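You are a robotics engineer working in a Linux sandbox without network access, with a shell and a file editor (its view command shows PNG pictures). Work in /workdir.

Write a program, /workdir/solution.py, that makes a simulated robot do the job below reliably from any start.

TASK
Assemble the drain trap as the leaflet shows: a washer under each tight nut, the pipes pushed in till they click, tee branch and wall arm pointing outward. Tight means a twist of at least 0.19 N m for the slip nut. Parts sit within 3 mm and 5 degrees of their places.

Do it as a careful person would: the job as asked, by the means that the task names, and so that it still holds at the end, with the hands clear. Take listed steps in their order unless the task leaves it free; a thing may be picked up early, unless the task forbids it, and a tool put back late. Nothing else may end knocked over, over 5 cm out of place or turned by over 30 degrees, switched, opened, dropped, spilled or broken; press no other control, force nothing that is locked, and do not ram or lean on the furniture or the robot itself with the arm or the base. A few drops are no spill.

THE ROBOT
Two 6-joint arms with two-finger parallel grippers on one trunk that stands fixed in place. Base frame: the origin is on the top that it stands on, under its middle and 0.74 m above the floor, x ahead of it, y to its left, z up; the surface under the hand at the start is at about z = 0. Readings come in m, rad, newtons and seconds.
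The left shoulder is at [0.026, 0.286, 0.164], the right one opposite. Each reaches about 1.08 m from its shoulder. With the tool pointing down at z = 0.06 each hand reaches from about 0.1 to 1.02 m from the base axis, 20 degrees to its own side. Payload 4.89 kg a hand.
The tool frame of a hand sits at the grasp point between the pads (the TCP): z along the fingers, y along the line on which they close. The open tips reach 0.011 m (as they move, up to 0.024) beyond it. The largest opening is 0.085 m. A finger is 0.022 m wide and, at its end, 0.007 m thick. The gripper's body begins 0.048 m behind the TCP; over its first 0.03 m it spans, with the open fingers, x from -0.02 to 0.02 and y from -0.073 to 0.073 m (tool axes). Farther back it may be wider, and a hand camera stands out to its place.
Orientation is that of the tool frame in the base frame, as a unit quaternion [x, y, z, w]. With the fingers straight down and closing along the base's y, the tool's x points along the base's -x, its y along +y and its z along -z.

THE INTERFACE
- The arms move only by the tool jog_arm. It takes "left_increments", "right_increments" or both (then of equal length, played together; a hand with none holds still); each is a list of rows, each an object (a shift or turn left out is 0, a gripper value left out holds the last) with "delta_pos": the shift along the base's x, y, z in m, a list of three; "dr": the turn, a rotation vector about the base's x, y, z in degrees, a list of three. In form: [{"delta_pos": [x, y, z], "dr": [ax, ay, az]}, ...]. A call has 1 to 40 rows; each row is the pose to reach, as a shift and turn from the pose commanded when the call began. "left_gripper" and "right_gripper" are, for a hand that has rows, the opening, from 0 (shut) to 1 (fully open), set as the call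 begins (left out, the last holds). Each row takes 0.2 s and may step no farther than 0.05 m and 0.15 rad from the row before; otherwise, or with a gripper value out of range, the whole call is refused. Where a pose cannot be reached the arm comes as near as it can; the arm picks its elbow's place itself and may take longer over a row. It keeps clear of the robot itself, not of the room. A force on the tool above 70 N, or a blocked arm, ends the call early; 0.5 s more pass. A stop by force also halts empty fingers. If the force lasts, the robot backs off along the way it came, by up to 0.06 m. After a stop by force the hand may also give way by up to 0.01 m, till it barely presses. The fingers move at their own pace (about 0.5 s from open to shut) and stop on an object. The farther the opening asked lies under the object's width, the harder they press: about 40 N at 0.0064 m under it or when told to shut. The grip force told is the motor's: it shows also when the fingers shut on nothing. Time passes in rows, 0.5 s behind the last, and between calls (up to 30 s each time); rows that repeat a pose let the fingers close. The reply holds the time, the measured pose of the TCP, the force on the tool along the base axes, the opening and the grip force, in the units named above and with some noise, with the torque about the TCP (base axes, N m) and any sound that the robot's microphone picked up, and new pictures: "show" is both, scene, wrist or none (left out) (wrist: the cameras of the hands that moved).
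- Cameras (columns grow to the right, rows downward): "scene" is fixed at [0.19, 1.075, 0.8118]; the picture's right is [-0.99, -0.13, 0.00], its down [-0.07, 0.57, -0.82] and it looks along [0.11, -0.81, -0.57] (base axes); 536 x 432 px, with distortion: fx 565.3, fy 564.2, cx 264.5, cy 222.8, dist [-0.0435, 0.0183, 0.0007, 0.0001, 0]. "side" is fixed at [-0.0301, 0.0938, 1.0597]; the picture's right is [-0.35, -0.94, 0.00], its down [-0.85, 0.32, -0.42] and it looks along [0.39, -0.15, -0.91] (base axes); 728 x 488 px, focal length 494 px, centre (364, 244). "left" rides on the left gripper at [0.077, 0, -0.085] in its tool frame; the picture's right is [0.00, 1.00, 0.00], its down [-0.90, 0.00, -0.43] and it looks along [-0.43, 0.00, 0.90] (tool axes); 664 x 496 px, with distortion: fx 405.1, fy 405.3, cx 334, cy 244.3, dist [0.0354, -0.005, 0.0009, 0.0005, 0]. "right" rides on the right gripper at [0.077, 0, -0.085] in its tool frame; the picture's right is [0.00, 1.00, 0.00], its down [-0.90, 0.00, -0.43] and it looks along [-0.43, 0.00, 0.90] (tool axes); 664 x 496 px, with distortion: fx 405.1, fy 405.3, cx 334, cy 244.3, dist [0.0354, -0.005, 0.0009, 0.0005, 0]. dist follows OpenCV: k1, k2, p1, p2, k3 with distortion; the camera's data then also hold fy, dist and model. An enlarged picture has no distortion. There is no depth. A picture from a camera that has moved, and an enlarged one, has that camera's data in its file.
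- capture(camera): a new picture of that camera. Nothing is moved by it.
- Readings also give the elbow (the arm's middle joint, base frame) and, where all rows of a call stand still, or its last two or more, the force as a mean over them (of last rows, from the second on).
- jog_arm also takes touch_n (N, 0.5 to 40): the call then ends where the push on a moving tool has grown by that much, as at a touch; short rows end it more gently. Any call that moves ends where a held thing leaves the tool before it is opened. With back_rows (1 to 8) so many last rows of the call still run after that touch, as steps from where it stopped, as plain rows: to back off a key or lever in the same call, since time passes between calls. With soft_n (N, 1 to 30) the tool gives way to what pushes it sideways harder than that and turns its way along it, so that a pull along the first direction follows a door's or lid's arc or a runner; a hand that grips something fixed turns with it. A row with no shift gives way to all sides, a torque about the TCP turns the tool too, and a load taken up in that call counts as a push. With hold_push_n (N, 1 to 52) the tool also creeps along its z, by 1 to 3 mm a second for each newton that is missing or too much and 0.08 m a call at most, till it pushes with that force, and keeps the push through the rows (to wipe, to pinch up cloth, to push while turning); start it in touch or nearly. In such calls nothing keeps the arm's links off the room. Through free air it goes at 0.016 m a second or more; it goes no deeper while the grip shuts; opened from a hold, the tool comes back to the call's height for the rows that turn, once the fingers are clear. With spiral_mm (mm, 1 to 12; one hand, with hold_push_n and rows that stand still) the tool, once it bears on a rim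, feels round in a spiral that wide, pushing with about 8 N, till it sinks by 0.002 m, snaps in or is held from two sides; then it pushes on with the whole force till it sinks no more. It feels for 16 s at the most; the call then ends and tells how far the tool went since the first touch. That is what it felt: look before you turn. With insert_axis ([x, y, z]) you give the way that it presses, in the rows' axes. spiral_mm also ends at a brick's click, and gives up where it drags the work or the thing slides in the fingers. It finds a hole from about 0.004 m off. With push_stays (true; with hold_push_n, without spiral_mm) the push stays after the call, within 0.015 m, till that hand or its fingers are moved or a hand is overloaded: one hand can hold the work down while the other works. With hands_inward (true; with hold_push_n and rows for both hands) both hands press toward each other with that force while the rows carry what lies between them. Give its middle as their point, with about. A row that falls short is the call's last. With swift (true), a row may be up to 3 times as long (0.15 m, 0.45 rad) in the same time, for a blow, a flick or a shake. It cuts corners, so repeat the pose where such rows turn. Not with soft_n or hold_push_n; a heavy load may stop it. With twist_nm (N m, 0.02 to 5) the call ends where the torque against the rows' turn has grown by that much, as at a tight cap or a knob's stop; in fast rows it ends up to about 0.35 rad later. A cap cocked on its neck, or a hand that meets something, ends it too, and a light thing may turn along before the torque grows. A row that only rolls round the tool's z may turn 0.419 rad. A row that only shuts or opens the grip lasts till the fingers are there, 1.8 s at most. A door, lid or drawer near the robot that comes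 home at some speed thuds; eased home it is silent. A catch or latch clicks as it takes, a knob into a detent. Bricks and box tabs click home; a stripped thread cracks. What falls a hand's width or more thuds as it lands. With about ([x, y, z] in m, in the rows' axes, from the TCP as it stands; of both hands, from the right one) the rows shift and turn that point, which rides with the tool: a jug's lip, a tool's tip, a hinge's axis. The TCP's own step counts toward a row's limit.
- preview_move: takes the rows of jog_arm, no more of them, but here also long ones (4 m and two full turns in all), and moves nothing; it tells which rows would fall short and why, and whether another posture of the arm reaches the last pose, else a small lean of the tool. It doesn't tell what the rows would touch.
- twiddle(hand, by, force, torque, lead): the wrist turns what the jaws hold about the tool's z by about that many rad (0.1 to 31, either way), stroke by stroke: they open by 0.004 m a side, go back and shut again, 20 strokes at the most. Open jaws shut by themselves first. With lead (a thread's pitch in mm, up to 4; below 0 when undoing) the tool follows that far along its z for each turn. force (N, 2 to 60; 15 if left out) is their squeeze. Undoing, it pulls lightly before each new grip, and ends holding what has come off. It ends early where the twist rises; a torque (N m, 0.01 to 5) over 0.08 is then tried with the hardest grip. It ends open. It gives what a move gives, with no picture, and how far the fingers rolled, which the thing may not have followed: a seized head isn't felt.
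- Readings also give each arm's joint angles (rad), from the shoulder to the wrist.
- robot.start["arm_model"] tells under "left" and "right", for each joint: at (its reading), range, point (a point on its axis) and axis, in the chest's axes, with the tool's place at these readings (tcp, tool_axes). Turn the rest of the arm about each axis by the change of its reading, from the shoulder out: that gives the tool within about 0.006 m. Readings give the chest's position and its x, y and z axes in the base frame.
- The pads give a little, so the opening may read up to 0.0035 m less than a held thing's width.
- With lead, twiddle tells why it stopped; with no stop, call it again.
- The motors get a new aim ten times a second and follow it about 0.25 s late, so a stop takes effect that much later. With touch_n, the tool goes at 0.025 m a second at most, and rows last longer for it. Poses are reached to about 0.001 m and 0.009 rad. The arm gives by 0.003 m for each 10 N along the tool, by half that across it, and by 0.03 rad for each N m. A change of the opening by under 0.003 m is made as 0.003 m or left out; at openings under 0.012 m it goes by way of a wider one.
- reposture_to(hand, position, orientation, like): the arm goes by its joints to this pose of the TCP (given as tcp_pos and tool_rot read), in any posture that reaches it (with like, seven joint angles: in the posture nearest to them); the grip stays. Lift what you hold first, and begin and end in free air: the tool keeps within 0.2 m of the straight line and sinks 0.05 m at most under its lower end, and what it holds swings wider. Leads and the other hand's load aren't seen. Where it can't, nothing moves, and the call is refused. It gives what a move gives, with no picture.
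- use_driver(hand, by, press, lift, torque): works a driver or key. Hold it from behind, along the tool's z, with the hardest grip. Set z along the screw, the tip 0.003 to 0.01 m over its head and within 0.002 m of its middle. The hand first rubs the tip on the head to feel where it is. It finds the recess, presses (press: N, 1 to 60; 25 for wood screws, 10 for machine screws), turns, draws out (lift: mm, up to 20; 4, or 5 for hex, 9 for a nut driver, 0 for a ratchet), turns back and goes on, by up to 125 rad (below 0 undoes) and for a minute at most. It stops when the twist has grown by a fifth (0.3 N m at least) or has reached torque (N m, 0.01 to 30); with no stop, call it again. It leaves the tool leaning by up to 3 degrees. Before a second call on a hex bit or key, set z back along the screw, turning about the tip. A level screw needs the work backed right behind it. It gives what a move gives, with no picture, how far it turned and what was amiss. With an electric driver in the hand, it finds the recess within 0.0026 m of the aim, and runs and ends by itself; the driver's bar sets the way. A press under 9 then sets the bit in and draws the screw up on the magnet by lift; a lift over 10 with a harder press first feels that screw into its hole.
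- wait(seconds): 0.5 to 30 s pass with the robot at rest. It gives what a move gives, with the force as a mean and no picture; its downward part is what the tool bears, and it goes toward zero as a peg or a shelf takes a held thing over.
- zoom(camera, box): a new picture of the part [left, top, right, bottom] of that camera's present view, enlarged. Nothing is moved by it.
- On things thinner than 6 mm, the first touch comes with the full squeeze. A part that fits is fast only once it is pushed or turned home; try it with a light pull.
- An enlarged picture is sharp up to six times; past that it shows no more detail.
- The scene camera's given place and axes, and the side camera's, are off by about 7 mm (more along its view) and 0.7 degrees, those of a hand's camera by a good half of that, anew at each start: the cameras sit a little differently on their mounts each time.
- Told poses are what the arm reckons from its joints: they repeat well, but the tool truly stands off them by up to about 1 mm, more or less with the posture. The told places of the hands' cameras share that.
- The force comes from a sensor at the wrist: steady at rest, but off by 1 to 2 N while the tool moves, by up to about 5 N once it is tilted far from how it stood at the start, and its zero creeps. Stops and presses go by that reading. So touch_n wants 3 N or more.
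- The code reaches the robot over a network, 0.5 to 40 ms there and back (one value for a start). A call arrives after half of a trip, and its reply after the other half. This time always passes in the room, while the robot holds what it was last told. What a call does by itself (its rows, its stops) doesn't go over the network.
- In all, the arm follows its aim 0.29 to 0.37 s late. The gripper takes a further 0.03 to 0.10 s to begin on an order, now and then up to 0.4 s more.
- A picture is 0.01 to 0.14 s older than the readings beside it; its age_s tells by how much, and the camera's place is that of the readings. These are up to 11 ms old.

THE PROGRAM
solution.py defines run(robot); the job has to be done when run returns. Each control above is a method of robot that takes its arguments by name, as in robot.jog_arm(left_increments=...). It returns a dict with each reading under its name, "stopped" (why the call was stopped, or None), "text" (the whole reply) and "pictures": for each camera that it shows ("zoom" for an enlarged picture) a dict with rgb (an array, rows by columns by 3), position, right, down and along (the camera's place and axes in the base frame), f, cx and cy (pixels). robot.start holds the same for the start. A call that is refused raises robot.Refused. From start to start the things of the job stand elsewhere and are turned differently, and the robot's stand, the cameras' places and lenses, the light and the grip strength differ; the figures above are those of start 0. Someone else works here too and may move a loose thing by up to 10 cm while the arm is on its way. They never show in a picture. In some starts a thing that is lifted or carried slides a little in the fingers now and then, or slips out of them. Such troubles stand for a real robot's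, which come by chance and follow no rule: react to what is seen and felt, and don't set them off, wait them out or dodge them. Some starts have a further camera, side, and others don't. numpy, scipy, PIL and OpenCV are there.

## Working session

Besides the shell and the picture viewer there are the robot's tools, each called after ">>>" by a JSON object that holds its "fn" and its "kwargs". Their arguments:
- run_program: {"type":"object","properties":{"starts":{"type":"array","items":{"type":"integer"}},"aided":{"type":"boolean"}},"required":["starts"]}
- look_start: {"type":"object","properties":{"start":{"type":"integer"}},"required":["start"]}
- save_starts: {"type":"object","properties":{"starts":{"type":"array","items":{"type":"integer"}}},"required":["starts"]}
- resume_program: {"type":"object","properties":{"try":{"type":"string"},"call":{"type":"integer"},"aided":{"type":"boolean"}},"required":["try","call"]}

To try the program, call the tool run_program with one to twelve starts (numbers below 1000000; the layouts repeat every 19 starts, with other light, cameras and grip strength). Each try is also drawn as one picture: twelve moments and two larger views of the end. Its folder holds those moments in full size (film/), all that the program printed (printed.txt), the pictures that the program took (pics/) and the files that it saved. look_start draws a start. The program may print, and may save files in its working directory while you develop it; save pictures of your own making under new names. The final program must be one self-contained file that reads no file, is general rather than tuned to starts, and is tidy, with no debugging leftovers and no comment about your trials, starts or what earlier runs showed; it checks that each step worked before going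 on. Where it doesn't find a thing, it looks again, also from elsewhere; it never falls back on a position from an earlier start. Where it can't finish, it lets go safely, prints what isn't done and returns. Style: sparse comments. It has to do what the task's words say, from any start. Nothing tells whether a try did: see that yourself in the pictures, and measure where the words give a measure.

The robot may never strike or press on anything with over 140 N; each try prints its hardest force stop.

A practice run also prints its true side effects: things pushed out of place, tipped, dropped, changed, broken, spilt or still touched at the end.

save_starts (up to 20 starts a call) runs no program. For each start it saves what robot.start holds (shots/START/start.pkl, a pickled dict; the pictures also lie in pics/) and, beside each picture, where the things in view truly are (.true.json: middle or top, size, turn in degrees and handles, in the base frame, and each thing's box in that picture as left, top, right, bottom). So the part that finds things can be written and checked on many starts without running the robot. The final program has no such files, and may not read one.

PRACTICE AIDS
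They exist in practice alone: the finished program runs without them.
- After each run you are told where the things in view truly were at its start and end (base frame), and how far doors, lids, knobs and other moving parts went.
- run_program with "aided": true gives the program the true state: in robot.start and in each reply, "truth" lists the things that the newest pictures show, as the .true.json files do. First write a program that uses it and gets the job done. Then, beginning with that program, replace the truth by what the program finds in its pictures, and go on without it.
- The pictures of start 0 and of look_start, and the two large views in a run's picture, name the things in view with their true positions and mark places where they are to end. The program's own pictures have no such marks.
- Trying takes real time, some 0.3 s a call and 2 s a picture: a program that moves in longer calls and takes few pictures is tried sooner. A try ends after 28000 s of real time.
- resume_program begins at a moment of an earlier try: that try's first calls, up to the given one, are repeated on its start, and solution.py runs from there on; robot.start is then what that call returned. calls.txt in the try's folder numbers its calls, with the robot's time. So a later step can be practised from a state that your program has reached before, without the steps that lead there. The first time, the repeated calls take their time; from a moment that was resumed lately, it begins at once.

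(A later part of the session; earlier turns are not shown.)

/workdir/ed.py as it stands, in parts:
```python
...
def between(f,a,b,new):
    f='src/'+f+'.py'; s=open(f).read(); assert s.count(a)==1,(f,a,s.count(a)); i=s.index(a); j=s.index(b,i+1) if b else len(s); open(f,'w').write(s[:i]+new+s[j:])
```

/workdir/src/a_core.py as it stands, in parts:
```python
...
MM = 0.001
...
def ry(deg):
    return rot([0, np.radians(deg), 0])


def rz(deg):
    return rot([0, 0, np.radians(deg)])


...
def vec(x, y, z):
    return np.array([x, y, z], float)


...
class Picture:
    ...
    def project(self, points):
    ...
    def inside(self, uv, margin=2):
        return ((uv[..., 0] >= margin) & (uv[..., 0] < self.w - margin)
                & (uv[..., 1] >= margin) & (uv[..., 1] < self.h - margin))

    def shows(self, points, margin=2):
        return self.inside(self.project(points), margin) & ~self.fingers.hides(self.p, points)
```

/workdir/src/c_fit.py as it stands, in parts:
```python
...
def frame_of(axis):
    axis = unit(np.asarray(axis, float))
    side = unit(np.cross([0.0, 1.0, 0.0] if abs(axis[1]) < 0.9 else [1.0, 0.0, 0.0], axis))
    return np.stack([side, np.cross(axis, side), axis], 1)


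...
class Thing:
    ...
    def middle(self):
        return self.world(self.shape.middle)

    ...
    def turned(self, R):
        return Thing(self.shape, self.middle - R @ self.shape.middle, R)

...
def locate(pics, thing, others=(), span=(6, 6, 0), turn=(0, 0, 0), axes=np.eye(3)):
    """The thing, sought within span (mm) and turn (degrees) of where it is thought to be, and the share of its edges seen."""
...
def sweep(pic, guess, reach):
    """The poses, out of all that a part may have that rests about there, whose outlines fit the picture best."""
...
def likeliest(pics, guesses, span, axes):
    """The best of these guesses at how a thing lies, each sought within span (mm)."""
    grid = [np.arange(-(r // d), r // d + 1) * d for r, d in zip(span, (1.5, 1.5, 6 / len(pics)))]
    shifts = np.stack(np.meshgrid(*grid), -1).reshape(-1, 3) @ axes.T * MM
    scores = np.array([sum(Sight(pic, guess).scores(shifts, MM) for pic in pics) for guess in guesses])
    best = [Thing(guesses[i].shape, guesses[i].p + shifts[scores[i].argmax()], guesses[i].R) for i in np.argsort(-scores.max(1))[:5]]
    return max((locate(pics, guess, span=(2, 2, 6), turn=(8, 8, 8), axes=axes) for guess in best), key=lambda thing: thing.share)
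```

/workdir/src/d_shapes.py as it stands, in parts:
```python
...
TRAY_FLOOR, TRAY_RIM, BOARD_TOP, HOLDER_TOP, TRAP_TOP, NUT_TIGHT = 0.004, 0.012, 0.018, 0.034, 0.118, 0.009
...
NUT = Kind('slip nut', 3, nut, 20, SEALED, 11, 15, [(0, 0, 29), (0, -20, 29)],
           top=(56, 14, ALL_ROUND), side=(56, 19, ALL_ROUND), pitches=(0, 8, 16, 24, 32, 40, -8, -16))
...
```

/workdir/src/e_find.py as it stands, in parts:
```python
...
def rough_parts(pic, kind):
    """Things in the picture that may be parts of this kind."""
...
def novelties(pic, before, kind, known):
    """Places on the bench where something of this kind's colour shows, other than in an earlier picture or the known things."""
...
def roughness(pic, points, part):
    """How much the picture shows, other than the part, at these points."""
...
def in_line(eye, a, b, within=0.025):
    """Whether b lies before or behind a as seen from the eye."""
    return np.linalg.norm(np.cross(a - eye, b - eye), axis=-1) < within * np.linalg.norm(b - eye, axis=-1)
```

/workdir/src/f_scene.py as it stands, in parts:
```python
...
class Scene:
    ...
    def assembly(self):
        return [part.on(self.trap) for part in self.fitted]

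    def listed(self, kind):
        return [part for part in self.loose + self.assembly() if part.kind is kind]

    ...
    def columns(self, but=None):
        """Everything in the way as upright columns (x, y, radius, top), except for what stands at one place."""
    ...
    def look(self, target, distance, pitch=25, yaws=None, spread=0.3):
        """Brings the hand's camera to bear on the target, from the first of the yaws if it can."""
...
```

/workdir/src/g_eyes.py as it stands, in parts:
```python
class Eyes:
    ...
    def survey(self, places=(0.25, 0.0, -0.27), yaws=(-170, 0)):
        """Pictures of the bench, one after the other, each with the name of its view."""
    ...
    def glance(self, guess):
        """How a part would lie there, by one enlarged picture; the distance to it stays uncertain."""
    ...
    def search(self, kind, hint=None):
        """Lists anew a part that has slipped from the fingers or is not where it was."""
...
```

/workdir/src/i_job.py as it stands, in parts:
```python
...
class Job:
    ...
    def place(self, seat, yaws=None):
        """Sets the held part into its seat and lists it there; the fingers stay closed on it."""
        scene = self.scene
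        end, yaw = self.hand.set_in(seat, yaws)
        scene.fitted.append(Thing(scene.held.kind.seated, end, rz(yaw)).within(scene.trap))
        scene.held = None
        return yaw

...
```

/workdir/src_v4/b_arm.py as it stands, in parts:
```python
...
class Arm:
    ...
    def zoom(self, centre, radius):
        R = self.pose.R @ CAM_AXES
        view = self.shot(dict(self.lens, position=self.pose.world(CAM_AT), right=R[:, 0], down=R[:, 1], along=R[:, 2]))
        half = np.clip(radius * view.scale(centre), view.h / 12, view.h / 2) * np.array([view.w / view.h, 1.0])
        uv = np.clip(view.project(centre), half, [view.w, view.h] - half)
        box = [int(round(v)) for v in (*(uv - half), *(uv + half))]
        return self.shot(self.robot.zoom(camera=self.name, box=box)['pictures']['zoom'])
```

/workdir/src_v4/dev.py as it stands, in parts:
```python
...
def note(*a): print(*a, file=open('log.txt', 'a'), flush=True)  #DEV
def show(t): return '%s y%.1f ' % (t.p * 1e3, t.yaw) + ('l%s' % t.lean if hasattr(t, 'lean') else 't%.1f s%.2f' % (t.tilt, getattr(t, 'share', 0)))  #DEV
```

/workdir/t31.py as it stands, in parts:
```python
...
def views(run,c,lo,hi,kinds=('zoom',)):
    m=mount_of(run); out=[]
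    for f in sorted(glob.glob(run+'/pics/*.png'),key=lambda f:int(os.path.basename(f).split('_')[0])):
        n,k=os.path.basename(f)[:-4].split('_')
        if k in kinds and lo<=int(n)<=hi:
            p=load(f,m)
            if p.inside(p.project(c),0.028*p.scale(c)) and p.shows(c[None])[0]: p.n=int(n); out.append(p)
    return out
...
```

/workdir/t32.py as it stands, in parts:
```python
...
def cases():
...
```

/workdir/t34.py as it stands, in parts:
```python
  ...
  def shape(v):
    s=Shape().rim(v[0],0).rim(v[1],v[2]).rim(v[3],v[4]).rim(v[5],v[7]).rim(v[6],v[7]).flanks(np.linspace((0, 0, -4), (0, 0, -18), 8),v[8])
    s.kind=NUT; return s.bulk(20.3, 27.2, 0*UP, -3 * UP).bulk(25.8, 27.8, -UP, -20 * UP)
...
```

```bash
cd /workdir && cat src/i_job.py; cat x5.py; cat build.sh log.sh ed.py
```

```text
class Seat:
    """One of the three sockets, in the trap's frame, and the way that a branch in it is to point."""

    def __init__(self, x, z, outward):
        self.p, self.outward = vec(x, 0, z) * MM, outward


class Job:
    def __init__(self, robot):
        self.arm, self.spare = Arm(robot, 'left'), Arm(robot, 'right')
        self.scene = Scene(self.arm)
        self.eyes = Eyes(self.scene)
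        self.hand = Hand(self.eyes)
        self.bound_for = None

    def make_room(self):
        """One hand does the work; the other waits high up, out of its way."""
        for arm in (self.arm, self.spare):
            arm.go(arm.aim.at(max(arm.aim.p[2], 0.315)), Pose([0.46, arm.side * 0.3, 0.32]))
        self.spare.go(Pose([0.46, -0.15, 0.32]), Pose([0.29, 0.02, 0.32]), Pose([0.25, -0.02, 0.55]), Pose([0.25, -0.05, 0.78], 0, (30, -30)))

    def look_round(self):
        self.scene.trap = self.eyes.find_board()
        self.eyes.calibrate()
        self.eyes.orient_trap()
        note('trap', show(self.scene.trap))  #DEV
        self.eyes.list_parts()

    def end_of(self, kind, seat):
        trap = self.scene.trap
        return Thing(kind.shape, trap.world(seat.p + kind.rest * UP), rz(trap.yaw + seat.outward))

    def fetch(self, kind, seat):
        """Picks up a part of this kind, unless one is in the hand; one that lies on the trap goes first."""
        scene = self.scene
        self.bound_for = self.end_of(kind, seat)
        if scene.held and scene.held.kind is not kind:
            self.hand.put_down()
        if not scene.held:
            if len(scene.listed(kind)) < kind.count:
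                raise Missing(kind)
            parts = [part for part in scene.loose if part.kind is kind]
            in_the_way = [part for part in parts if np.linalg.norm(part.p - self.bound_for.p) < 0.045]
            self.hand.pick(kind, in_the_way or parts, self.bound_for)

    def place(self, seat, yaws=None):
        """Sets the held part into its seat and lists it there; the fingers stay closed on it."""
        scene = self.scene
        end, yaw = self.hand.set_in(seat, yaws)
        scene.fitted.append(Thing(scene.held.kind.seated, end, rz(yaw)).within(scene.trap))
        scene.held = None
        return yaw

    def inspect(self, listed):
        """Lists a fitted part as it is seen now, and returns it."""
        scene, kind, expected = self.scene, listed.kind, listed.on(self.scene.trap)
        for turn in (0, 50, -100):
            if turn or self.arm.aim.sideways or flat(self.arm.aim.p - expected.p) > 0.06:
                scene.look(expected.middle, 0.2, 15, self.arm.aim.yaw + turn + np.array([0, -30, 30, -70, 70, -120, 120]))
            part = self.eyes.measure_loose(expected, (4, 4, 7 if kind.is_pipe else 4), (3, 3, 3 * kind.keyed))
            note(' placed', show(part), 'off', (part.p - expected.p) * 1e3)  #DEV
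            if part.share > 0.4:
                listed.p, listed.R = scene.trap.local(part.p), scene.trap.R.T @ part.R
                return part
        if listed.fast:
            raise Shifted()
        scene.fitted.remove(listed)
        raise Missing(kind, expected)

    def unlist(self, listed):
        self.scene.fitted.remove(listed)
        self.scene.loose.append(Thing(listed.kind.shape, self.scene.trap.world(listed.p)))

    def put_on(self, kind, seat, slack):
        scene = self.scene
        if not scene.part_at(seat, kind):
            self.fetch(kind, seat)
            self.place(seat)
            self.hand.let_go()
        listed = scene.part_at(seat, kind)
        end = scene.trap.world(listed.p)
        part = self.inspect(listed)
        if flat(part.p - end) > 2 * MM or part.p[2] - end[2] > slack or part.tilt > 3.5:
            self.unlist(listed)
            raise Trouble(f'the {kind.name} does not sit right')

    def fit_washer(self, seat):
        self.put_on(WASHER, seat, 1.7 * MM)

    def come_onto(self, part, pose_at, opening):
        """Goes over a fitted part and down to pose_at(part, yaw), or to the first touch."""
        scene, arm, columns = self.scene, self.arm, self.scene.columns(part.p)
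        poses = [pose_at(part, yaw) for yaw in range(-130, 0, 20)]
        yaw = scene.reach([(abs(pose.yaw + 70) / 20 + scene.cost(pose, opening, columns), [scene.lifted(pose), pose])
                           for pose in poses], opening)[1][1].yaw
        part = self.eyes.measure(part, (6, 6, 4), (0, 0, 3 * part.kind.keyed))
        note(' onto', show(arm.pose), show(part))  #DEV
        if part.share < 0.4:
            raise Shifted()
        arm.go(pose_at(part, yaw).at(arm.aim.p[2]))
        arm.move(pose_at(part, yaw), step=0.003, touch_n=5)
        return part

    def come_round(self, nut):
        return self.come_onto(nut, lambda nut, yaw: grip_round(NUT, yaw).on(Thing(None, nut.p), yaw), NUT.opening)

    def is_tight(self):
        """Tries the nut between the open fingers with a small turn in the hardest grip."""
        arm = self.arm
        zero = arm.torque[2]
        arm.grip(NUT.width - 0.012)
        for _ in range(6):
            arm.jog([Pose(arm.aim.p, arm.aim.yaw - 1.5, arm.aim.lean)] * 3)
            note('  twist %.2f' % (arm.torque[2] - zero), arm.force, arm.width)  #DEV
            if arm.torque[2] - zero > 0.28:
                return True
        return False

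    def fit_nut(self, seat):
        scene, arm = self.scene, self.arm
        if not scene.part_at(seat, WASHER):
            self.fit_washer(seat)
        if not (scene.part_at(seat, NUT) and scene.part_at(seat, NUT).fast):
            self.put_on(NUT, seat, 2.5 * MM)
        listed = scene.part_at(seat, NUT)
        nut = self.come_round(listed.on(scene.trap))
        if arm.stopped:
            raise Shifted()
        listed.fast = True
        tight = any(arm.twiddle(8.0, 3.0) and self.is_tight() for _ in range(4))
        self.hand.let_go()
        listed.p = vec(*scene.trap.local(nut.p)[:2], seat.p[2] + NUT_TIGHT)
        nut = self.inspect(listed)
        rise = listed.p[2] - seat.p[2] - NUT_TIGHT
        if tight and rise < 2.2 * MM:
            return
        if rise > 3.5 * MM:
            self.come_round(nut)
            arm.twiddle(-8.0, -3.0)
            self.unlist(listed)
            self.hand.let_go()
        raise Trouble('the slip nut does not tighten')

    def push(self):
        """Pushes down, a little harder each time, until a click, or until the fingers slide."""
        arm = self.arm
        clicks, zero, loaded_at = arm.clicks, min(arm.force[2], 0), None
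        for _ in range(30):
            arm.shift(-1.5 * MM * UP, step=0.001)
            note('  push', arm.pose.p * 1e3, arm.force)  #DEV
            if loaded_at is None and arm.force[2] - zero > 8:
                loaded_at = arm.pose.p[2]
            if arm.clicks > clicks or arm.stopped or arm.force[2] - zero > 38 or (loaded_at or 0) - arm.pose.p[2] > 0.007:
                break
        arm.move(arm.pose, step=0.004)
        return arm.clicks > clicks

    def press(self, part):
        """Presses a pipe home with the fingertips on its top."""
        kind = part.kind
        opening, along, top = (0.0, 0.006, 0.014) if kind is WALL_ARM else (kind.width - 0.014, 0.0, 0.0)

        def pose_at(part, yaw):
            return Pose(part.world([along, 0, top]) + (tip_reach(opening) - 0.002) * UP, yaw)

        self.come_onto(part, pose_at, opening)
        clicked = self.push()
        self.arm.go(self.arm.aim.moved(0.03 * UP), step=0.01)
        self.arm.grip(kind.opening)
        return clicked

    def turn_pipe(self, listed, goal):
        """Takes a pipe that stands in its socket from the top, and turns it the way that it is to point."""
        scene, hand, kind, part = self.scene, self.hand, listed.kind, listed.on(self.scene.trap)
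        ways = hand.ways_to_take(Thing(kind.seated, part.p, rz(part.yaw)), goal, np.inf)
        part = hand.close_on([way for way in ways if way[3].on_top], kind)
        held, scene.held = scene.held, None
        for _ in range(3 * kind.keyed):
            self.arm.move(holding(held, Thing(None, part.p, goal.R), self.arm.aim.yaw), turn=0.04, twist_nm=0.5)
            seen = self.eyes.measure(held.on(self.arm.pose), (2, 2, 1), (0, 0, 3))
            note(' turned', show(seen), 'goal %.1f' % goal.yaw)  #DEV
            if seen.share > 0.45:
                held = Thing(held.shape, part.p, seen.R).within(self.arm.pose)
            listed.R = scene.trap.R.T @ held.on(self.arm.pose).R
            if abs(wrap(listed.on(scene.trap).yaw - goal.yaw)) < 1.5:
                break

    def fit_pipe(self, kind, seat):
        scene, hand, ready = self.scene, self.hand, False
        if kind.keyed and not scene.held:
            self.eyes.recheck_trap()
        goal = self.end_of(kind, seat)
        if not scene.part_at(seat, kind):
            self.fetch(kind, seat)
            offs = [(off, 2 * abs(off)) for off in (0, 8, -8)] + [(off, 17 + abs(off) / 8) for off in range(-120, 121, 15)]
            yaw = self.place(seat, [(goal.yaw + off, cost / (1 + 4 * hand.grip.sideways)) for off, cost in offs if kind.keyed])
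            ready = not hand.grip.sideways and (not kind.keyed or yaw == goal.yaw)
            if not ready:
                hand.let_go()
        listed = scene.part_at(seat, kind)
        if not listed.fast:
            if not ready:
                self.inspect(listed)
                self.turn_pipe(listed, goal)
            listed.fast = self.push()
            hand.let_go()
        part = self.inspect(listed)
        if not listed.fast and kind.keyed and abs(wrap(part.yaw - goal.yaw)) > 3.5:
            raise Trouble(f'the {kind.name} has turned in its socket')
        if not listed.fast or part.p[2] - goal.p[2] > 2.5 * MM:
            listed.fast |= self.press(part)
            part = self.inspect(listed)
        if part.p[2] - goal.p[2] > (2.5 if listed.fast else 0.8) * MM:
            raise Trouble(f'the {kind.name} does not click home')
        if kind.keyed and abs(wrap(part.yaw - goal.yaw)) > 5:
            print(f'Not done: the {kind.name} is fast in its socket but does not point straight outward.')

    def clear_overhang(self, seat):
        """Moves any part that the wall arm would hide from the hand to a place that another part has left."""
        scene, hand = self.scene, self.hand

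        def awkwardness(part):
            with scene.supposing(self.end_of(WALL_ARM, seat)):
                return min([way[0] for way in hand.ways_to_take(part)], default=np.inf)

        self.bound_for = None
        while scene.held or (hidden := [part for part in scene.loose if part.kind is not WALL_ARM and awkwardness(part) > 8]):
            kind = (scene.held or hidden[0]).kind
            note('hidden', kind.name)  #DEV
            homes = hand.vacant([TEE, TAILPIECE] if kind.is_pipe else [WASHER, NUT])
            costs = [awkwardness(Thing(kind.shape, vec(*home.p[:2], TRAY_FLOOR + kind.length))) for home in homes]
            if not scene.held:
                if min(costs, default=np.inf) > 8:
                    return
                hand.pick(kind, hidden[:1])
            hand.put_down(homes[int(np.argmin(costs))])

    def get_clear(self):
        """Lifts the hand over everything, with its fingers open unless they hold a part."""
        scene, arm = self.scene, self.arm
        arm.resume()
        if not self.hand.has_part() and (scene.held or scene.lifted(arm.aim).p[2] > arm.aim.p[2] + MM):
            self.hand.let_go()
        scene.climb()

    def recover(self, trouble, again):
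        """Gets the hand clear and finds out how things stand now."""
        scene = self.scene
        if scene.held and not self.hand.has_part():
            trouble = Missing(scene.held.kind)
        self.get_clear()
        if scene.held and (again or isinstance(trouble, Missing)):
            self.hand.put_down()
        if isinstance(trouble, Missing):
            self.arm.grip(FULL_OPEN)
            bound_for = self.bound_for if self.bound_for and self.bound_for.kind is trouble.kind else None
            self.eyes.search(trouble.kind, trouble.hint or bound_for)
        if isinstance(trouble, Shifted):
            self.eyes.recheck_trap()

    def attempt(self, step, *arguments):
        troubles = []
        while len(troubles) < 12:
            try:
                if troubles:
                    self.recover(troubles[-1], [str(trouble) for trouble in troubles[-2:-1]] == [str(troubles[-1])])
                return step(*arguments)
            except Trouble as trouble:
                note('TROUBLE t%.0f' % self.arm.reply['clock'], trouble)  #DEV
                troubles.append(trouble)
        raise troubles[-1]

    def withdraw(self):
        """Sets down what is still in the hand, and lifts the hand clear."""
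        scene, arm = self.scene, self.arm
        arm.resume()
        if self.hand.has_part():
            try:
                self.hand.put_down()
            except Trouble:
                arm.move(arm.aim.at(0.02), step=0.004, touch_n=4)
                self.hand.let_go()
        self.get_clear()
        scene.reach([(abs(yaw - arm.aim.yaw), [Pose([0.3, 0.2, 0.31], yaw)]) for yaw in range(-180, 91, 30)])


def run(robot):
    job = Job(robot)
    a, b, top = Seat(-46, 0, 180), Seat(46, 0, 0), Seat(-46, 86, 0)
    steps = [('finding the trap', job.look_round),
             ('washer on A', job.fit_washer, a), ('nut on A', job.fit_nut, a),
             ('washer on B', job.fit_washer, b), ('nut on B', job.fit_nut, b),
             ('tee', job.fit_pipe, TEE, a),
             ('room for the wall arm', job.clear_overhang, b), ('wall arm', job.fit_pipe, WALL_ARM, b),
             ('washer on the tee', job.fit_washer, top), ('nut on the tee', job.fit_nut, top),
             ('tailpiece', job.fit_pipe, TAILPIECE, top)]
    t0 = time.time()  #DEV
    try:
        job.make_room()
        while steps:
            note('== %s t%.0f real %.0f' % (steps[0][0], job.arm.reply['clock'], time.time() - t0))  #DEV
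            job.attempt(*steps[0][1:])
            steps.pop(0)
    except Trouble as trouble:
        print(f'Stopped because {trouble}. Not done: ' + ', '.join(step[0] for step in steps) + '.')
    try:
        job.withdraw()
    except Trouble as trouble:
        print(f'The hand is not back at its resting place because {trouble}.')
    note('END', len(steps), 't%.0f real %.0f' % (job.arm.reply['clock'], time.time() - t0))  #DEV


_jog, _init, _search, _fetch = Arm.jog, Job.__init__, Eyes.search, Job.fetch
PLAN, DONE = {}, set()
NAMES = dict(zip(KINDS, ('slip washer', 'slip nut', 'wall arm', 'baffle tee', 'tailpiece')))
def _job_init(self, robot):
    _init(self, robot); self.arm.job = self
    self.rng = np.random.default_rng(int(robot.start['pictures']['left']['rgb'].sum()) + SEED)
def _plan(self, kind, seat):
    key = (kind, tuple(seat.p))
    if key not in DONE:
        DONE.add(key); PLAN.clear()
        if self.rng.random() < ODDS[KINDS.index(kind)]: PLAN[kind] = int(self.rng.uniform(6, 55))
    _fetch(self, kind, seat)
def _slip(self, poses, opening=None, **options):
    job = getattr(self, 'job', None); held = job and job.scene.held
    if held and held.kind in PLAN and not options:
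        n = PLAN[held.kind]
        if n < len(poses):
            del PLAN[held.kind]
            if n: _jog(self, poses[:n])
            _jog(self, poses[n:n + 3], held.kind.opening + 0.01)
            _jog(self, [self.aim] * 2, held.kind.width - 0.012 - 0.007 * (held.kind is TAILPIECE))
            self.stopped = 'slipped'; self.resume(); note('SLIP', held.kind.name, show(self.pose))
            return
        PLAN[held.kind] -= len(poses)
    _jog(self, poses, opening, **options)
def _told(self, kind, hint=None):
    t0 = time.time(); _search(self, kind, hint)
    seen = set()
    for camera in ('left', 'scene'):
        truth = self.arm.robot.capture(camera=camera).get('truth') or []
        seen |= {tuple(np.round(np.array(t['centre']) * 1e3).astype(int).tolist()) for t in truth if t['name'] == NAMES[kind] and 'centre' in t}
    mine = [p.middle * 1e3 for p in self.scene.listed(kind)]
    note('TRUTH', kind.name, '%d/%d' % (len(mine), kind.count), 'real %.0f' % (time.time() - t0),
         [(s, int(min([np.linalg.norm(m - s) for m in mine] + [999]))) for s in seen if min([np.linalg.norm(m - s) for m in mine] + [999]) > 4])
Job.__init__, Arm.jog, Eyes.search, Job.fetch = _job_init, _slip, _told, _plan
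SEED, ODDS = 3, (1, 1, 1, 1, 1)
cat src/a_core.py src/dev.py src/b_arm.py src/c_fit.py src/d_shapes.py src/e_find.py src/f_scene.py src/g_eyes.py src/h_hand.py src/i_job.py $1 > solution.py; python3 -c "import solution"
# log.sh run [pattern]
for d in runs/$1_start*; do echo "#### $d"; cat $(find $d -name log.txt) $d/printed.txt | grep -E "${2:-TROUBLE|SLIP|TRUTH|  ! |examined|spiral|hidden|END|Stopped|Error|laid}" | cut -c1-${W:-150} | head -${N:-45}; done
def sub(f,a,b,n=1):
    f='src/'+f+'.py'; s=open(f).read(); assert s.count(a)>=1,(f,a); assert n==0 or s.count(a)==n,(f,a,s.count(a)); open(f,'w').write(s.replace(a,b))
def between(f,a,b,new):
    f='src/'+f+'.py'; s=open(f).read(); assert s.count(a)==1,(f,a,s.count(a)); i=s.index(a); j=s.index(b,i+1) if b else len(s); open(f,'w').write(s[:i]+new+s[j:])
```

```bash
cd /workdir && cat t31.py t32.py t33.py t34.py; grep -n "def variants" -A22 src_v4/*.py; grep -n "def fallen_rings" -A32 src_v4/e_find.py; cat tools.py t22.py | head -90
```

```text
from t22 import *
def views(run,c,lo,hi,kinds=('zoom',)):
    m=mount_of(run); out=[]
    for f in sorted(glob.glob(run+'/pics/*.png'),key=lambda f:int(os.path.basename(f).split('_')[0])):
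        n,k=os.path.basename(f)[:-4].split('_')
        if k in kinds and lo<=int(n)<=hi:
            p=load(f,m)
            if p.inside(p.project(c),0.028*p.scale(c)) and p.shows(c[None])[0]: p.n=int(n); out.append(p)
    return out
def crop(p,c,im=None,r=.05,size=260):
    im=np.clip((p.rgb/255.)**0.7*255,0,255).astype(np.uint8)[:,:,::-1].copy() if im is None else im
    u,v=p.project(c); k=size/2/(r*p.scale(c))
    im=cv2.warpAffine(im,np.array([[k,0,size/2-k*u],[0,k,size/2-k*v]]),(size,size),flags=cv2.INTER_LINEAR)
    return cv2.putText(im,str(getattr(p,'n','')),(3,14),0,.5,(0,255,255))
def sheet(ims,cols=6):
    ims=ims+[ims[0]*0]*(-len(ims)%cols); cv2.imwrite('m1.png',np.vstack([np.hstack(ims[i:i+cols]) for i in range(0,len(ims),cols)]))
if __name__=='__main__':
  ims=[]
  for run,c,lo,hi in (('runs/029_start16',vec(.240,.075,.033),430,520),('runs/029_start14',vec(.242,-.256,.033),650,760),('runs/029_start14',vec(.218,-.119,.024),290,400)):
    vs=views(run,c,lo,hi,('zoom','left')); print([p.n for p in vs]); ims+=([crop(p,c) for p in vs]+[np.zeros((260,260,3),np.uint8)]*6)[:6]
  sheet(ims)
from t31 import *
K={k.name:k for k in KINDS}
def cases():
  for run in sorted(glob.glob('runs/02[89]_start*')+glob.glob('runs/03*_start*')):
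    if not os.path.exists(run+'/log.txt'): continue
    m=mount_of(run); fs=sorted(glob.glob(run+'/pics/*.png'),key=lambda f:int(os.path.basename(f).split('_')[0])); N=lambda f:int(os.path.basename(f).split('_')[0])
    ends=[N(f) for f in fs if 'scene' in f][1:]; k=0; last=None; seen=[]
    early=[load(f,m) for f in fs if 'left' in f][2:9]
    for l in open(run+'/log.txt'):
        if 'examined' in l:
            s=float(l.split(' s')[-1]); 
            if not last or s>last[0]: last=(s,l)
        if l.startswith('TRUTH'):
            kind=next(K[n] for n in K if n in l); t=re.findall(r'\(\((-?\d+), (-?\d+), (-?\d+)\), (\d+)',l); t=[x for x in t if int(x[3])>25]
            if t: c=np.array(t[0][:3],float)*MM
            elif last:
                p=np.array(re.findall(r'\[([^\]]*)\]',last[1])[0].split(),float)*MM; c=p+[0,0,0]
            lo=ends[k-1] if k else 0; hi=ends[k]; k+=1
            if (t or last) and not any(np.linalg.norm(c-o)<.005 for o in seen):
                seen.append(c); mine=[f for f in fs if lo<N(f)<hi-1]
                thud=[]; 
                pics=[]
                for f in mine:
                    p=load(f,m); p.n=N(f); p.zoom='zoom' in f; pics.append(p)
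                surveys=[(p,min(early,key=lambda q:np.linalg.norm(q.p-p.p)+np.linalg.norm(q.R-p.R))) for p in pics if not p.zoom and p.n>110]
                yield run,kind,c,[(p,b) for p,b in surveys if np.linalg.norm(p.p-b.p)<.01],pics,(last[1].strip() if last else '')
            last=None
def lying(kind,p,floor):
    t=Thing(kind.fallen,p-kind.fallen.middle).turned(ry(90)@rz(90) if kind.is_pipe else np.eye(3)); return t
if __name__=='__main__':
  ims=[]
  for run,kind,c,surveys,pics,line in cases():
    if kind.is_pipe: continue
    out=[]
    for pic,before in surveys:
        if not (pic.shows(c[None],30)[0]): continue
        ps=novelties(pic,before,kind,[]); hit=[i for i,p in enumerate(ps) if in_line(pic.p,c,p,.03)]
        if not hit: out.append('miss/%d'%len(ps)); continue
        p=ps[hit[0]]; floor=.008 if c[2]<.06 else .115 if c[2]<.16 else .2
        p=p+(pic.p-p)*(floor+kind.length/2-p[2])/(pic.p-p)[2]; g=lying(kind,p,floor); t0=time.time()
        f=max(rivals(pic,g,.022),key=lambda t:t.share)
        out.append('%d/%d s%.2f t%.0f d%.0f'%(hit[0],len(ps),f.share,f.tilt,1e3*np.linalg.norm(f.middle-c)))
        if len(out)<2: ims.append(crop(pic,c,draw(f.fit)[0],size=200))
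    print(run[5:],kind.name,(c*1e3).round(),line.split(']')[-1],'|',' | '.join(out[:4]))
  print('%.1f s'%(time.time()-t0)); sheet(ims,7)
from t32 import *
ims=[]
for run,kind,c,surveys,pics,line in cases():
    if kind.is_pipe: continue
    close=[p for p in pics if p.zoom and np.linalg.norm(p.p-c)<.27 and p.inside(p.project(c),150)][-2:]
    if len(close)<2 or np.linalg.norm(close[0].p-close[1].p)<.02: continue
    g=lying(kind,c+[.004,-.003,.0],0); g.p[2]+= (.008 if c[2]<.06 else .115 if c[2]<.16 else .2)-g.bottom
    t0=time.time(); f=likeliest(close,rivals(close[0],g,.02),(3,3,21),frame_of(close[0].p-g.middle))
    print(run[5:],kind.name,line.split('[')[-1],'->',f.p*1e3,'t%.1f s%.2f'%(f.tilt,f.share),parts(f.fit),'%.1fs'%(time.time()-t0))
    if kind is NUT and f.share>.4: ims+=[crop(p,f.middle,im,.04) for p,im in zip(close,draw(f.fit))]
sheet(ims[:18])
from t31 import *
def P(run,*ns):
    run='runs/'+run; m=mount_of(run); out=[]
    for n in ns: p=load(f'{run}/pics/{n}_zoom.png',m); p.n=n; out.append(p)
    return out
for run,c,lo,hi in (('029_start14',(.219,-.119,.024),430,490),('029_start16',(.21,-.2,.024),240,290),('028_start3',(.229,-.153,.014),205,250),('029_start3',(.359,-.087,.022),120,260)):
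    print(run,[(p.n,round(np.linalg.norm(p.p-c),2)) for p in views('runs/'+run,np.array(c),lo,hi)])
C=[(P('029_start14',462,465),(.219,-.119,.024)),(P('029_start16',255,259),(.21,-.203,.024)),(P('028_start3',226,229),(.229,-.153,.016)),(P('029_start14',526,529),(.246,-.256,.033)),
   (P('029_start16',340,344),(.238,.083,.033)),(P('029_start14',172,175),(.243,-.248,.014)),(P('029_start3',312,315),(.226,-.301,.015))]
def est(pics,c,kind=NUT):
    g=Thing(kind.fallen,np.array(c)-kind.fallen.middle+[.004,-.003,0]); g.p[2]+=.008-g.bottom
    rs=rivals(pics[0],g,.02); f=likeliest(pics,rs,(3,3,21),frame_of(pics[0].p-g.middle))
    print(f.middle*1e3,'t%.1f s%.2f'%(f.tilt,f.share),parts(f.fit),[(round(r.tilt),round(float(r.share),2)) for r in rs][:6]); return f
if __name__=='__main__':
  T=[est(*c) for c in C]; est(P('029_start3',249,252),(.359,-.087,.022),WASHER)
  x0=np.array([20.85,27.75,-.3,19.7,-2.3,26.2,28.3,-20,28.3])
  def shape(v):
    s=Shape().rim(v[0],0).rim(v[1],v[2]).rim(v[3],v[4]).rim(v[5],v[7]).rim(v[6],v[7]).flanks(np.linspace((0, 0, -4), (0, 0, -18), 8),v[8])
    s.kind=NUT; return s.bulk(20.3, 27.2, 0*UP, -3 * UP).bulk(25.8, 27.8, -UP, -20 * UP)
  sp=np.array([.002]*3+[.05]*3)
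  def model(x):
    s=shape(x0+x[:9]); return [(p,Thing(s,t.p,t.R).changed(x[9+6*i:15+6*i]*sp),()) for i,t in enumerate(T) for p in t.pics]
  f=Fit(model,9+6*len(T)); print(x0+f.x[:9],f.share,parts(f))
  sheet([crop(s.pic,s.thing.middle,im,.036) for s,im in zip(f.sights,draw(f))][:12])
src_v4/e_find.py:143:def variants(part):
src_v4/e_find.py-144-    """The ways in which a part may lie that looks like this from afar."""
src_v4/e_find.py-145-    kind = part.kind
src_v4/e_find.py-146-    if not kind.is_pipe:
src_v4/e_find.py-147-        part = Thing(kind.fallen, part.p, part.R)
src_v4/e_find.py-148-        rests = [np.eye(3)] + [rz(yaw) @ ry(tilt) for tilt, step in ((12, 60), (24, 30), (36, 30)) for yaw in range(0, 360, step)]
src_v4/e_find.py-149-        rests += [R @ ry(180) for R in rests if kind is NUT]
src_v4/e_find.py-150-        rests += [rz(yaw) @ ry(tilt) for yaw in range(0, 360, 12) for tilt in (70, 90) if 50 < part.tilt < 130]
src_v4/e_find.py-151-    elif part.shape is kind.fallen:
src_v4/e_find.py-152-        level = rz(bearing(part.axis))[:, 1]
src_v4/e_find.py-153-        rests = [rz(yaw + flip) @ rot(level * np.radians(tilt)) @ part.R @ rz(roll * (20 if kind is TEE else 8))
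src_v4/e_find.py-154-                 for flip in (0, 180)[:2 - kind.keyed] for yaw in (-4, 0, 4) for tilt in range(-16, 17, 8)
src_v4/e_find.py-155-                 for roll in (range(-2, 3) if kind.keyed else [0])]
src_v4/e_find.py-156-    else:
src_v4/e_find.py-157-        rests = [part.R @ rz(yaw) @ ry(tilt) for yaw in (-8, 0, 8) for tilt in (0, 6)]
src_v4/e_find.py-158-    return [part.turned(R) for R in rests]
src_v4/e_find.py-159-
src_v4/e_find.py-160-
src_v4/e_find.py-161-def roughness(pic, points, part):
src_v4/e_find.py-162-    """How much the picture shows, other than the part, at these points."""
src_v4/e_find.py-163-    points = points[~part.hides(pic.p, points) & ~pic.fingers.hides(pic.p, points) & pic.inside(pic.project(points))]
src_v4/e_find.py-164-    if len(points) < 20:
src_v4/e_find.py-165-        return 0.1
import json,sys,glob,os,pickle
import numpy as np, cv2
exec(open('/workdir/src/a_core.py').read())
def load(f, mount=np.zeros(6), width=0.085):
    d=json.load(open(f.replace('.png','.json'))); d['rgb']=cv2.imread(f.replace('.json','.png'))[:,:,::-1].copy()
    p=Picture(d, mount, None); R=p.told_R@CAM_AXES.T
    p.fingers=Fingers(Pose.of(p.told_p-R@CAM_AT,R,0),width)
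    return p
def ray(p,uv):
    n=(np.array(uv,float)-p.c)/p.f
    if p.dist is not None:
        n=cv2.undistortPoints(np.array([[uv]],float),np.array([[p.f[0],0,p.c[0]],[0,p.f[1],p.c[1]],[0,0,1]]),p.dist)[0,0]
    return unit(p.R@np.array([*n,1]))
def tri(*obs):
    A=np.zeros((3,3));b=np.zeros(3)
    for p,uv in obs:
        d=ray(p,uv);M=np.eye(3)-np.outer(d,d);A+=M;b+=M@p.p
    return np.linalg.solve(A,b)
def onplane(p,uv,ax,val):
    d=ray(p,uv); return p.p+d*(val-p.p[ax])/d[ax]
for f in ('c_fit','d_shapes','e_find'): exec(open(f'/workdir/src/{f}.py').read())
def unwrap(pic,c,axis,r0,r1,h=0,n=720,res=0.05):
    F=frame_of(axis); a=np.linspace(0,2*np.pi,n,endpoint=False); r=np.arange(r0,r1,res*MM)
    out=np.cos(a)[:,None]*F[:,0]+np.sin(a)[:,None]*F[:,1]
    return sample(pic.rgb,pic.project(c+h*F[:,2]+r[:,None,None]*out[None]))
def truths(s):
    T={}
    for f in glob.glob(f'/workdir/shots/{s%19}/pics/*.true.json'):
        for t in json.load(open(f))['things']: T[(t['name'],tuple(t['centre']))]=t
    out={}
    for t in T.values(): out.setdefault(t['name'],[]).append(t)
    return out
def draw(fit, k=None, zoom=1):
    out=[]; i=0
    for s in fit.sights:
        im=np.clip((s.pic.rgb/255.)**0.7*255,0,255).astype(np.uint8)[:,:,::-1].copy()
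        g=fit.good[i:i+len(s.uv)]; i+=len(s.uv)
        prev=[o for o in out if o[0] is s.pic]
        if prev: im=prev[0][1]
        else: out.append((s.pic,im))
        for uv,ok in zip(s.uv,g): cv2.circle(im,tuple(int(v*16) for v in uv),22,(0,255,0) if ok else (255,0,255),-1,cv2.LINE_AA,4)
    return [o[1] for o in out]
def parts(fit):
    b=np.concatenate([s.thing.shape.block[s.use] for s in fit.sights])
    return ' '.join('%d:%d/%d'%(k,fit.good[b==k].sum(),(b==k).sum()) for k in np.unique(b))
from mont import mont
np.set_printoptions(suppress=True,linewidth=200,precision=2)
from tools import *
import re,time
def mount_of(run):
    l=[l for l in open(run+'/log.txt' if os.path.exists(run+'/log.txt') else run+'/printed.txt') if l.startswith('calibrated')][0]
    a,b=re.findall(r'\[([^\]]*)\]',l)[:2]
    return np.array([float(v) for v in a.split()]+[float(v) for v in b.split(',')])*np.array([MM]*3+[np.pi/180]*3)
if __name__=='__main__':
  exec(open('src/h_hand.py').read().split('class Hand')[0])
  run='runs/025_start4'; m=mount_of(run); ims=[]
  for n,w in ((307,.0501),(399,.0483),(401,.0483)):
    pic=load(f'{run}/pics/{n}_zoom.png',m,w); pose=pic.fingers.pose
    g=Grip(TEE,90,65).held; 
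    if (g.R[:,0])[1]<0: g=Grip(TEE,-90,65).held
    g=Thing(TEE.fallen,g.p,g.R).on(pose); y=pose.R[:,1]; piv=pose.world([0,0,.011])
    axes = np.stack([unit(np.cross(y, UP)), y, unit(np.cross(np.cross(y, UP), y))], 1)
    res=[]; t0=time.time()
    for a in np.arange(-110,111,10):
        R=rot(y*np.radians(a)); t=Thing(g.shape,piv+R@(g.p-piv),R@g.R)
        f=locate([pic],t,(),(10,1.5,10),(0.7,6,6),axes); res.append((f.share,a,f))
    print(n,' '.join('%d:%.2f'%(a,s) for s,a,f in res),time.time()-t0)
    f=max(res,key=lambda r:r[0])[2]; print(f.p*1e3,f.tilt,f.yaw,f.within(pose).p*1e3,parts(f.fit)); ims.append(draw(f.fit)[0])
  cv2.imwrite('m1.png',np.hstack([cv2.resize(i,(520,390)) for i in ims]))
```

```bash
cd /workdir && cat > e1.py <<'EOF'
from ed import *
between('e_find','def rivals(pic, part, reach):','def roughness(','''def lying_at(kind, eye, place, columns):
    """A fallen part that shows at this place on the bench: lying there, or, if it is a ring, on something in front of it."""
    def at(z):
        return place + np.multiply.outer((z - place[2]) / (eye[2] - place[2]), eye - place)

    floors = [2 * TRAY_FLOOR]
    for top in sorted(columns[np.linalg.norm(at(columns[:, 3])[:, :2] - columns[:, :2], axis=1) < columns[:, 2] + 0.01, 3]):
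        floors += [top] * int(top > floors[-1] + 0.025 and not kind.is_pipe)
    part = Thing(kind.fallen, np.zeros(3), ry(90) @ rz(90) if kind.is_pipe else np.eye(3))
    return [Thing(kind.fallen, at(floor + part.middle[2] - part.bottom) - part.middle, part.R) for floor in floors]


def rivals(pic, part, reach):
    """The ways in which a part may lie that is seen within reach of there."""
    if part.kind.is_pipe and part.shape is not part.kind.fallen:
        return [part.turned(part.R @ rz(yaw) @ ry(tilt)) for yaw in (-8, 0, 8) for tilt in (0, 6)]
    axes, step = frame_of(pic.p - part.middle), part.shape.size / 12 / MM
    guesses = sweep(pic, Thing(part.kind.fallen, part.p, part.R), reach)
    return [locate([pic], guess, (), (step, step, 30), (10, 10, 8), axes) for guess in guesses]


def tilts(ring):
    """The ring turned every way about its middle."""
    return [ring.turned(rz(yaw) @ ry(tilt)) for tilt in np.arange(0, 181 if ring.kind is NUT else 91, 11.25)
            for yaw in np.linspace(0, 360, int(32 * np.sin(np.radians(tilt))) + 1, endpoint=False)]


''')
between('g_eyes','    def glance(self, guess):','    def search(self','''    def glance(self, guesses, reach):
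        """How a part would lie about there, by one enlarged picture; the distance to it stays uncertain."""
        first = guesses[0]
        pic = self.arm.zoom(first.middle, first.shape.size + reach)
        parts = [part for guess in guesses for part in rivals(pic, guess, reach)]
        part = likeliest([pic], parts, (12, 12, 24), frame_of(pic.p - first.middle))
        part.ray = pic.p - part.middle
        part.share -= 0.2 * (part.bottom < -0.025)
        note('  glance', part.kind.name, len(guesses), show(first), '->', show(part))  #DEV
        return part

    def examine(self, part):
        """The whole pose of a part, from two close views."""
        pics = []
        for pitch, turns in ((25, (0, -30, 30, -60, 60, -100, 100, -140, 140)), (5, (-90, 90, -60, 60, -130, 130, 180, -180, 0))):
            self.scene.look(part.middle, 0.17 + part.shape.size, pitch, self.arm.aim.yaw + np.array(turns))
            pics.append(self.arm.zoom(part.middle, part.shape.size + 0.03))
        guesses, ray = (rivals(pics[0], part, 0.03), pics[0].p - part.middle) if part.kind.is_pipe else (tilts(part), part.ray)
        part = likeliest(pics, guesses + [part], (3, 3, 21), frame_of(ray))
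        note('  examined', part.kind.name, show(part))  #DEV
        return part

    def sightings(self, kind, hint):
        """Whatever may be an unlisted part of this kind: first where the hint has it, then all over the bench."""
        scene, reach = self.scene, 0.045 if kind.is_pipe else 0.024
        places = sorted((0.25, 0.0, -0.27), key=lambda y: abs(y - self.arm.aim.p[1]))
        if hint:
            with suppress(Trouble):
                scene.look(hint.middle, 0.28, 15)
                yield self.glance([hint], reach + 0.01)
        for view, pic in self.survey(places):
            known, parts = [part.middle for part in scene.listed(kind)], []
            known += [vec(*home.p[:2], HOLDER_TOP) for home in scene.homes if home.kind.is_pipe and not kind.is_pipe]
            news = novelties(pic, self.before.get(view, pic), kind, scene.assembly())
            for guesses in [lying_at(kind, pic.p, p, scene.columns()) for p in news] + [[part] for part in rough_parts(pic, kind)]:
                if not any(in_line(pic.p, p, guesses[0].middle) for p in known):
                    parts.append(self.glance(guesses, reach))
                    known += [guesses[0].middle] * int(parts[-1].share > 0.6)
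            yield from sorted(parts, key=lambda part: -part.share)

''')
EOF
python3 e1.py && bash build.sh && grep -n "def fallen_pipes" -A18 src_v4/e_find.py; cat > t35.py <<'EOF'
from t32 import *
ims=[]
for run,kind,c,surveys,pics,line in cases():
    if kind.is_pipe: continue
    close=[p for p in pics if p.zoom and np.linalg.norm(p.p-c)<.27 and p.inside(p.project(c),150)][-2:]
    out=[]; best=None
    for pic,before in surveys:
        if not (pic.shows(c[None],30)[0]): continue
        ps=novelties(pic,before,kind,[]); hit=[i for i,p in enumerate(ps) if in_line(pic.p,c,p,.03)]
        if not hit: out.append('miss/%d'%len(ps)); continue
        cols=np.array([[*c[:2],.03,c[2]-.01 if c[2]>.06 else 0]])
        gs=lying_at(kind,pic.p,ps[hit[0]],cols); t0=time.time()
        f=likeliest([pic],[r for g in gs for r in rivals(pic,g,.024)],(12,12,24),frame_of(pic.p-gs[0].middle))
        s='%d/%d s%.2f t%.0f d%.0f %.1fs'%(hit[0],len(ps),f.share,f.tilt,1e3*np.linalg.norm(f.middle-c),time.time()-t0)
        if len(close)==2 and np.linalg.norm(close[0].p-close[1].p)>.02 and len(out)<2:
            t0=time.time(); e=likeliest(close,tilts(f)+[f],(3,3,21),frame_of(pic.p-f.middle)); s+=' -> s%.2f t%.0f %.1fs'%(e.share,e.tilt,time.time()-t0)
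        out.append(s)
        if len(out)>2: break
    print(run[5:],kind.name,(c*1e3).round(),line.split(']')[-1],'|',' | '.join(out[:4]),flush=True)
EOF
timeout 550 python3 t35.py
```

```text
028_start3 washer [220. -18. 126.]  y0.1 t4.9 s0.69 | 
028_start3 slip nut [ 229. -153.    7.]  y-120.0 t166.8 s0.57 | 0/3 s0.55 t170 d9 1.7s
028_start8 washer [182. -60. 125.]  y0.0 t3.4 s0.57 | 
028_start8 washer [219. 328.  15.]  y-0.0 t2.0 s0.67 | miss/0
029_start10 washer [ 269. -153.    9.]  y0.0 t0.8 s0.81 | miss/0
029_start10 washer [251. 330.  14.]  y-180.0 t0.9 s0.81 | 0/1 s0.82 t6 d3 1.4s -> s0.82 t0 4.5s
029_start10 washer [312. -18. 212.]  y-179.9 t15.0 s0.85 | 
029_start10 slip nut [330. -66.  40.]  y0.0 t0.9 s0.73 | 3/4 s0.29 t55 d58 1.6s | miss/4
029_start14 slip nut [ 243. -248.   24.]  y0.0 t0.8 s0.68 | miss/0
029_start14 washer [243. 197.  13.]  y180.0 t0.5 s0.79 | 0/2 s0.87 t4 d3 1.1s -> s0.80 t0 4.2s
029_start14 washer [229. -87.  29.]  y-0.0 t1.5 s0.69 | 0/2 s0.91 t36 d11 1.1s -> s0.70 t2 4.2s
029_start14 slip nut [ 218. -119.   24.]  y-120.0 t11.4 s0.36 | 1/3 s0.48 t145 d1 1.6s | 0/2 s0.67 t144 d3 1.6s | 0/2 s0.58 t142 d2 1.6s
029_start14 slip nut [ 219. -114.   16.]  y89.9 t145.3 s0.62 | 1/3 s0.47 t145 d8 1.5s -> s0.69 t145 11.6s | 0/2 s0.65 t144 d8 1.5s -> s0.68 t145 11.6s | 0/2 s0.63 t144 d7 1.5s
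029_start14 slip nut [ 253. -237.   36.]  y69.5 t89.9 s0.55 | 0/2 s0.92 t90 d11 1.3s -> s0.61 t90 10.6s | 1/3 s0.55 t89 d6 1.3s -> s0.62 t90 11.2s | 0/2 s0.50 t89 d9 1.4s
029_start14 slip nut [ 242. -256.   33.]  y-90.0 t35.8 s0.20 | 3/4 s0.95 t91 d7 1.3s -> s0.36 t101 12.0s | 1/4 s0.53 t88 d7 1.4s -> s0.42 t90 12.0s | 0/4 s0.48 t88 d10 1.4s
029_start16 washer [261.  62.  13.]  y-0.0 t0.4 s0.77 | miss/0
029_start16 slip nut [ 210. -200.   17.]  y90.0 t142.4 s0.65 | 0/1 s0.64 t141 d8 1.5s -> s0.63 t142 10.2s
029_start16 slip nut [248.  83.  35.]  y-176.7 t90.0 s0.67 | 0/2 s0.67 t88 d11 1.2s -> s0.69 t90 10.4s | 0/1 s0.72 t89 d15 1.3s -> s0.67 t90 10.8s | 0/1 s0.85 t90 d12 1.3s
029_start16 slip nut [240.  75.  33.]  y-120.0 t11.9 s0.22 | 0/4 s0.88 t88 d7 1.3s -> s0.32 t90 11.5s | 0/4 s0.52 t88 d18 1.2s -> s0.35 t89 12.0s | 0/3 s0.77 t89 d11 1.3s
029_start3 washer [359. -87.  18.]  y167.3 t89.9 s0.88 | miss/0 | 0/1 s1.00 t90 d23 0.9s -> s0.96 t90 3.8s | 0/1 s0.82 t68 d32 0.8s
029_start3 slip nut [ 226. -301.   25.]  y120.0 t7.5 s0.59 | miss/4
```

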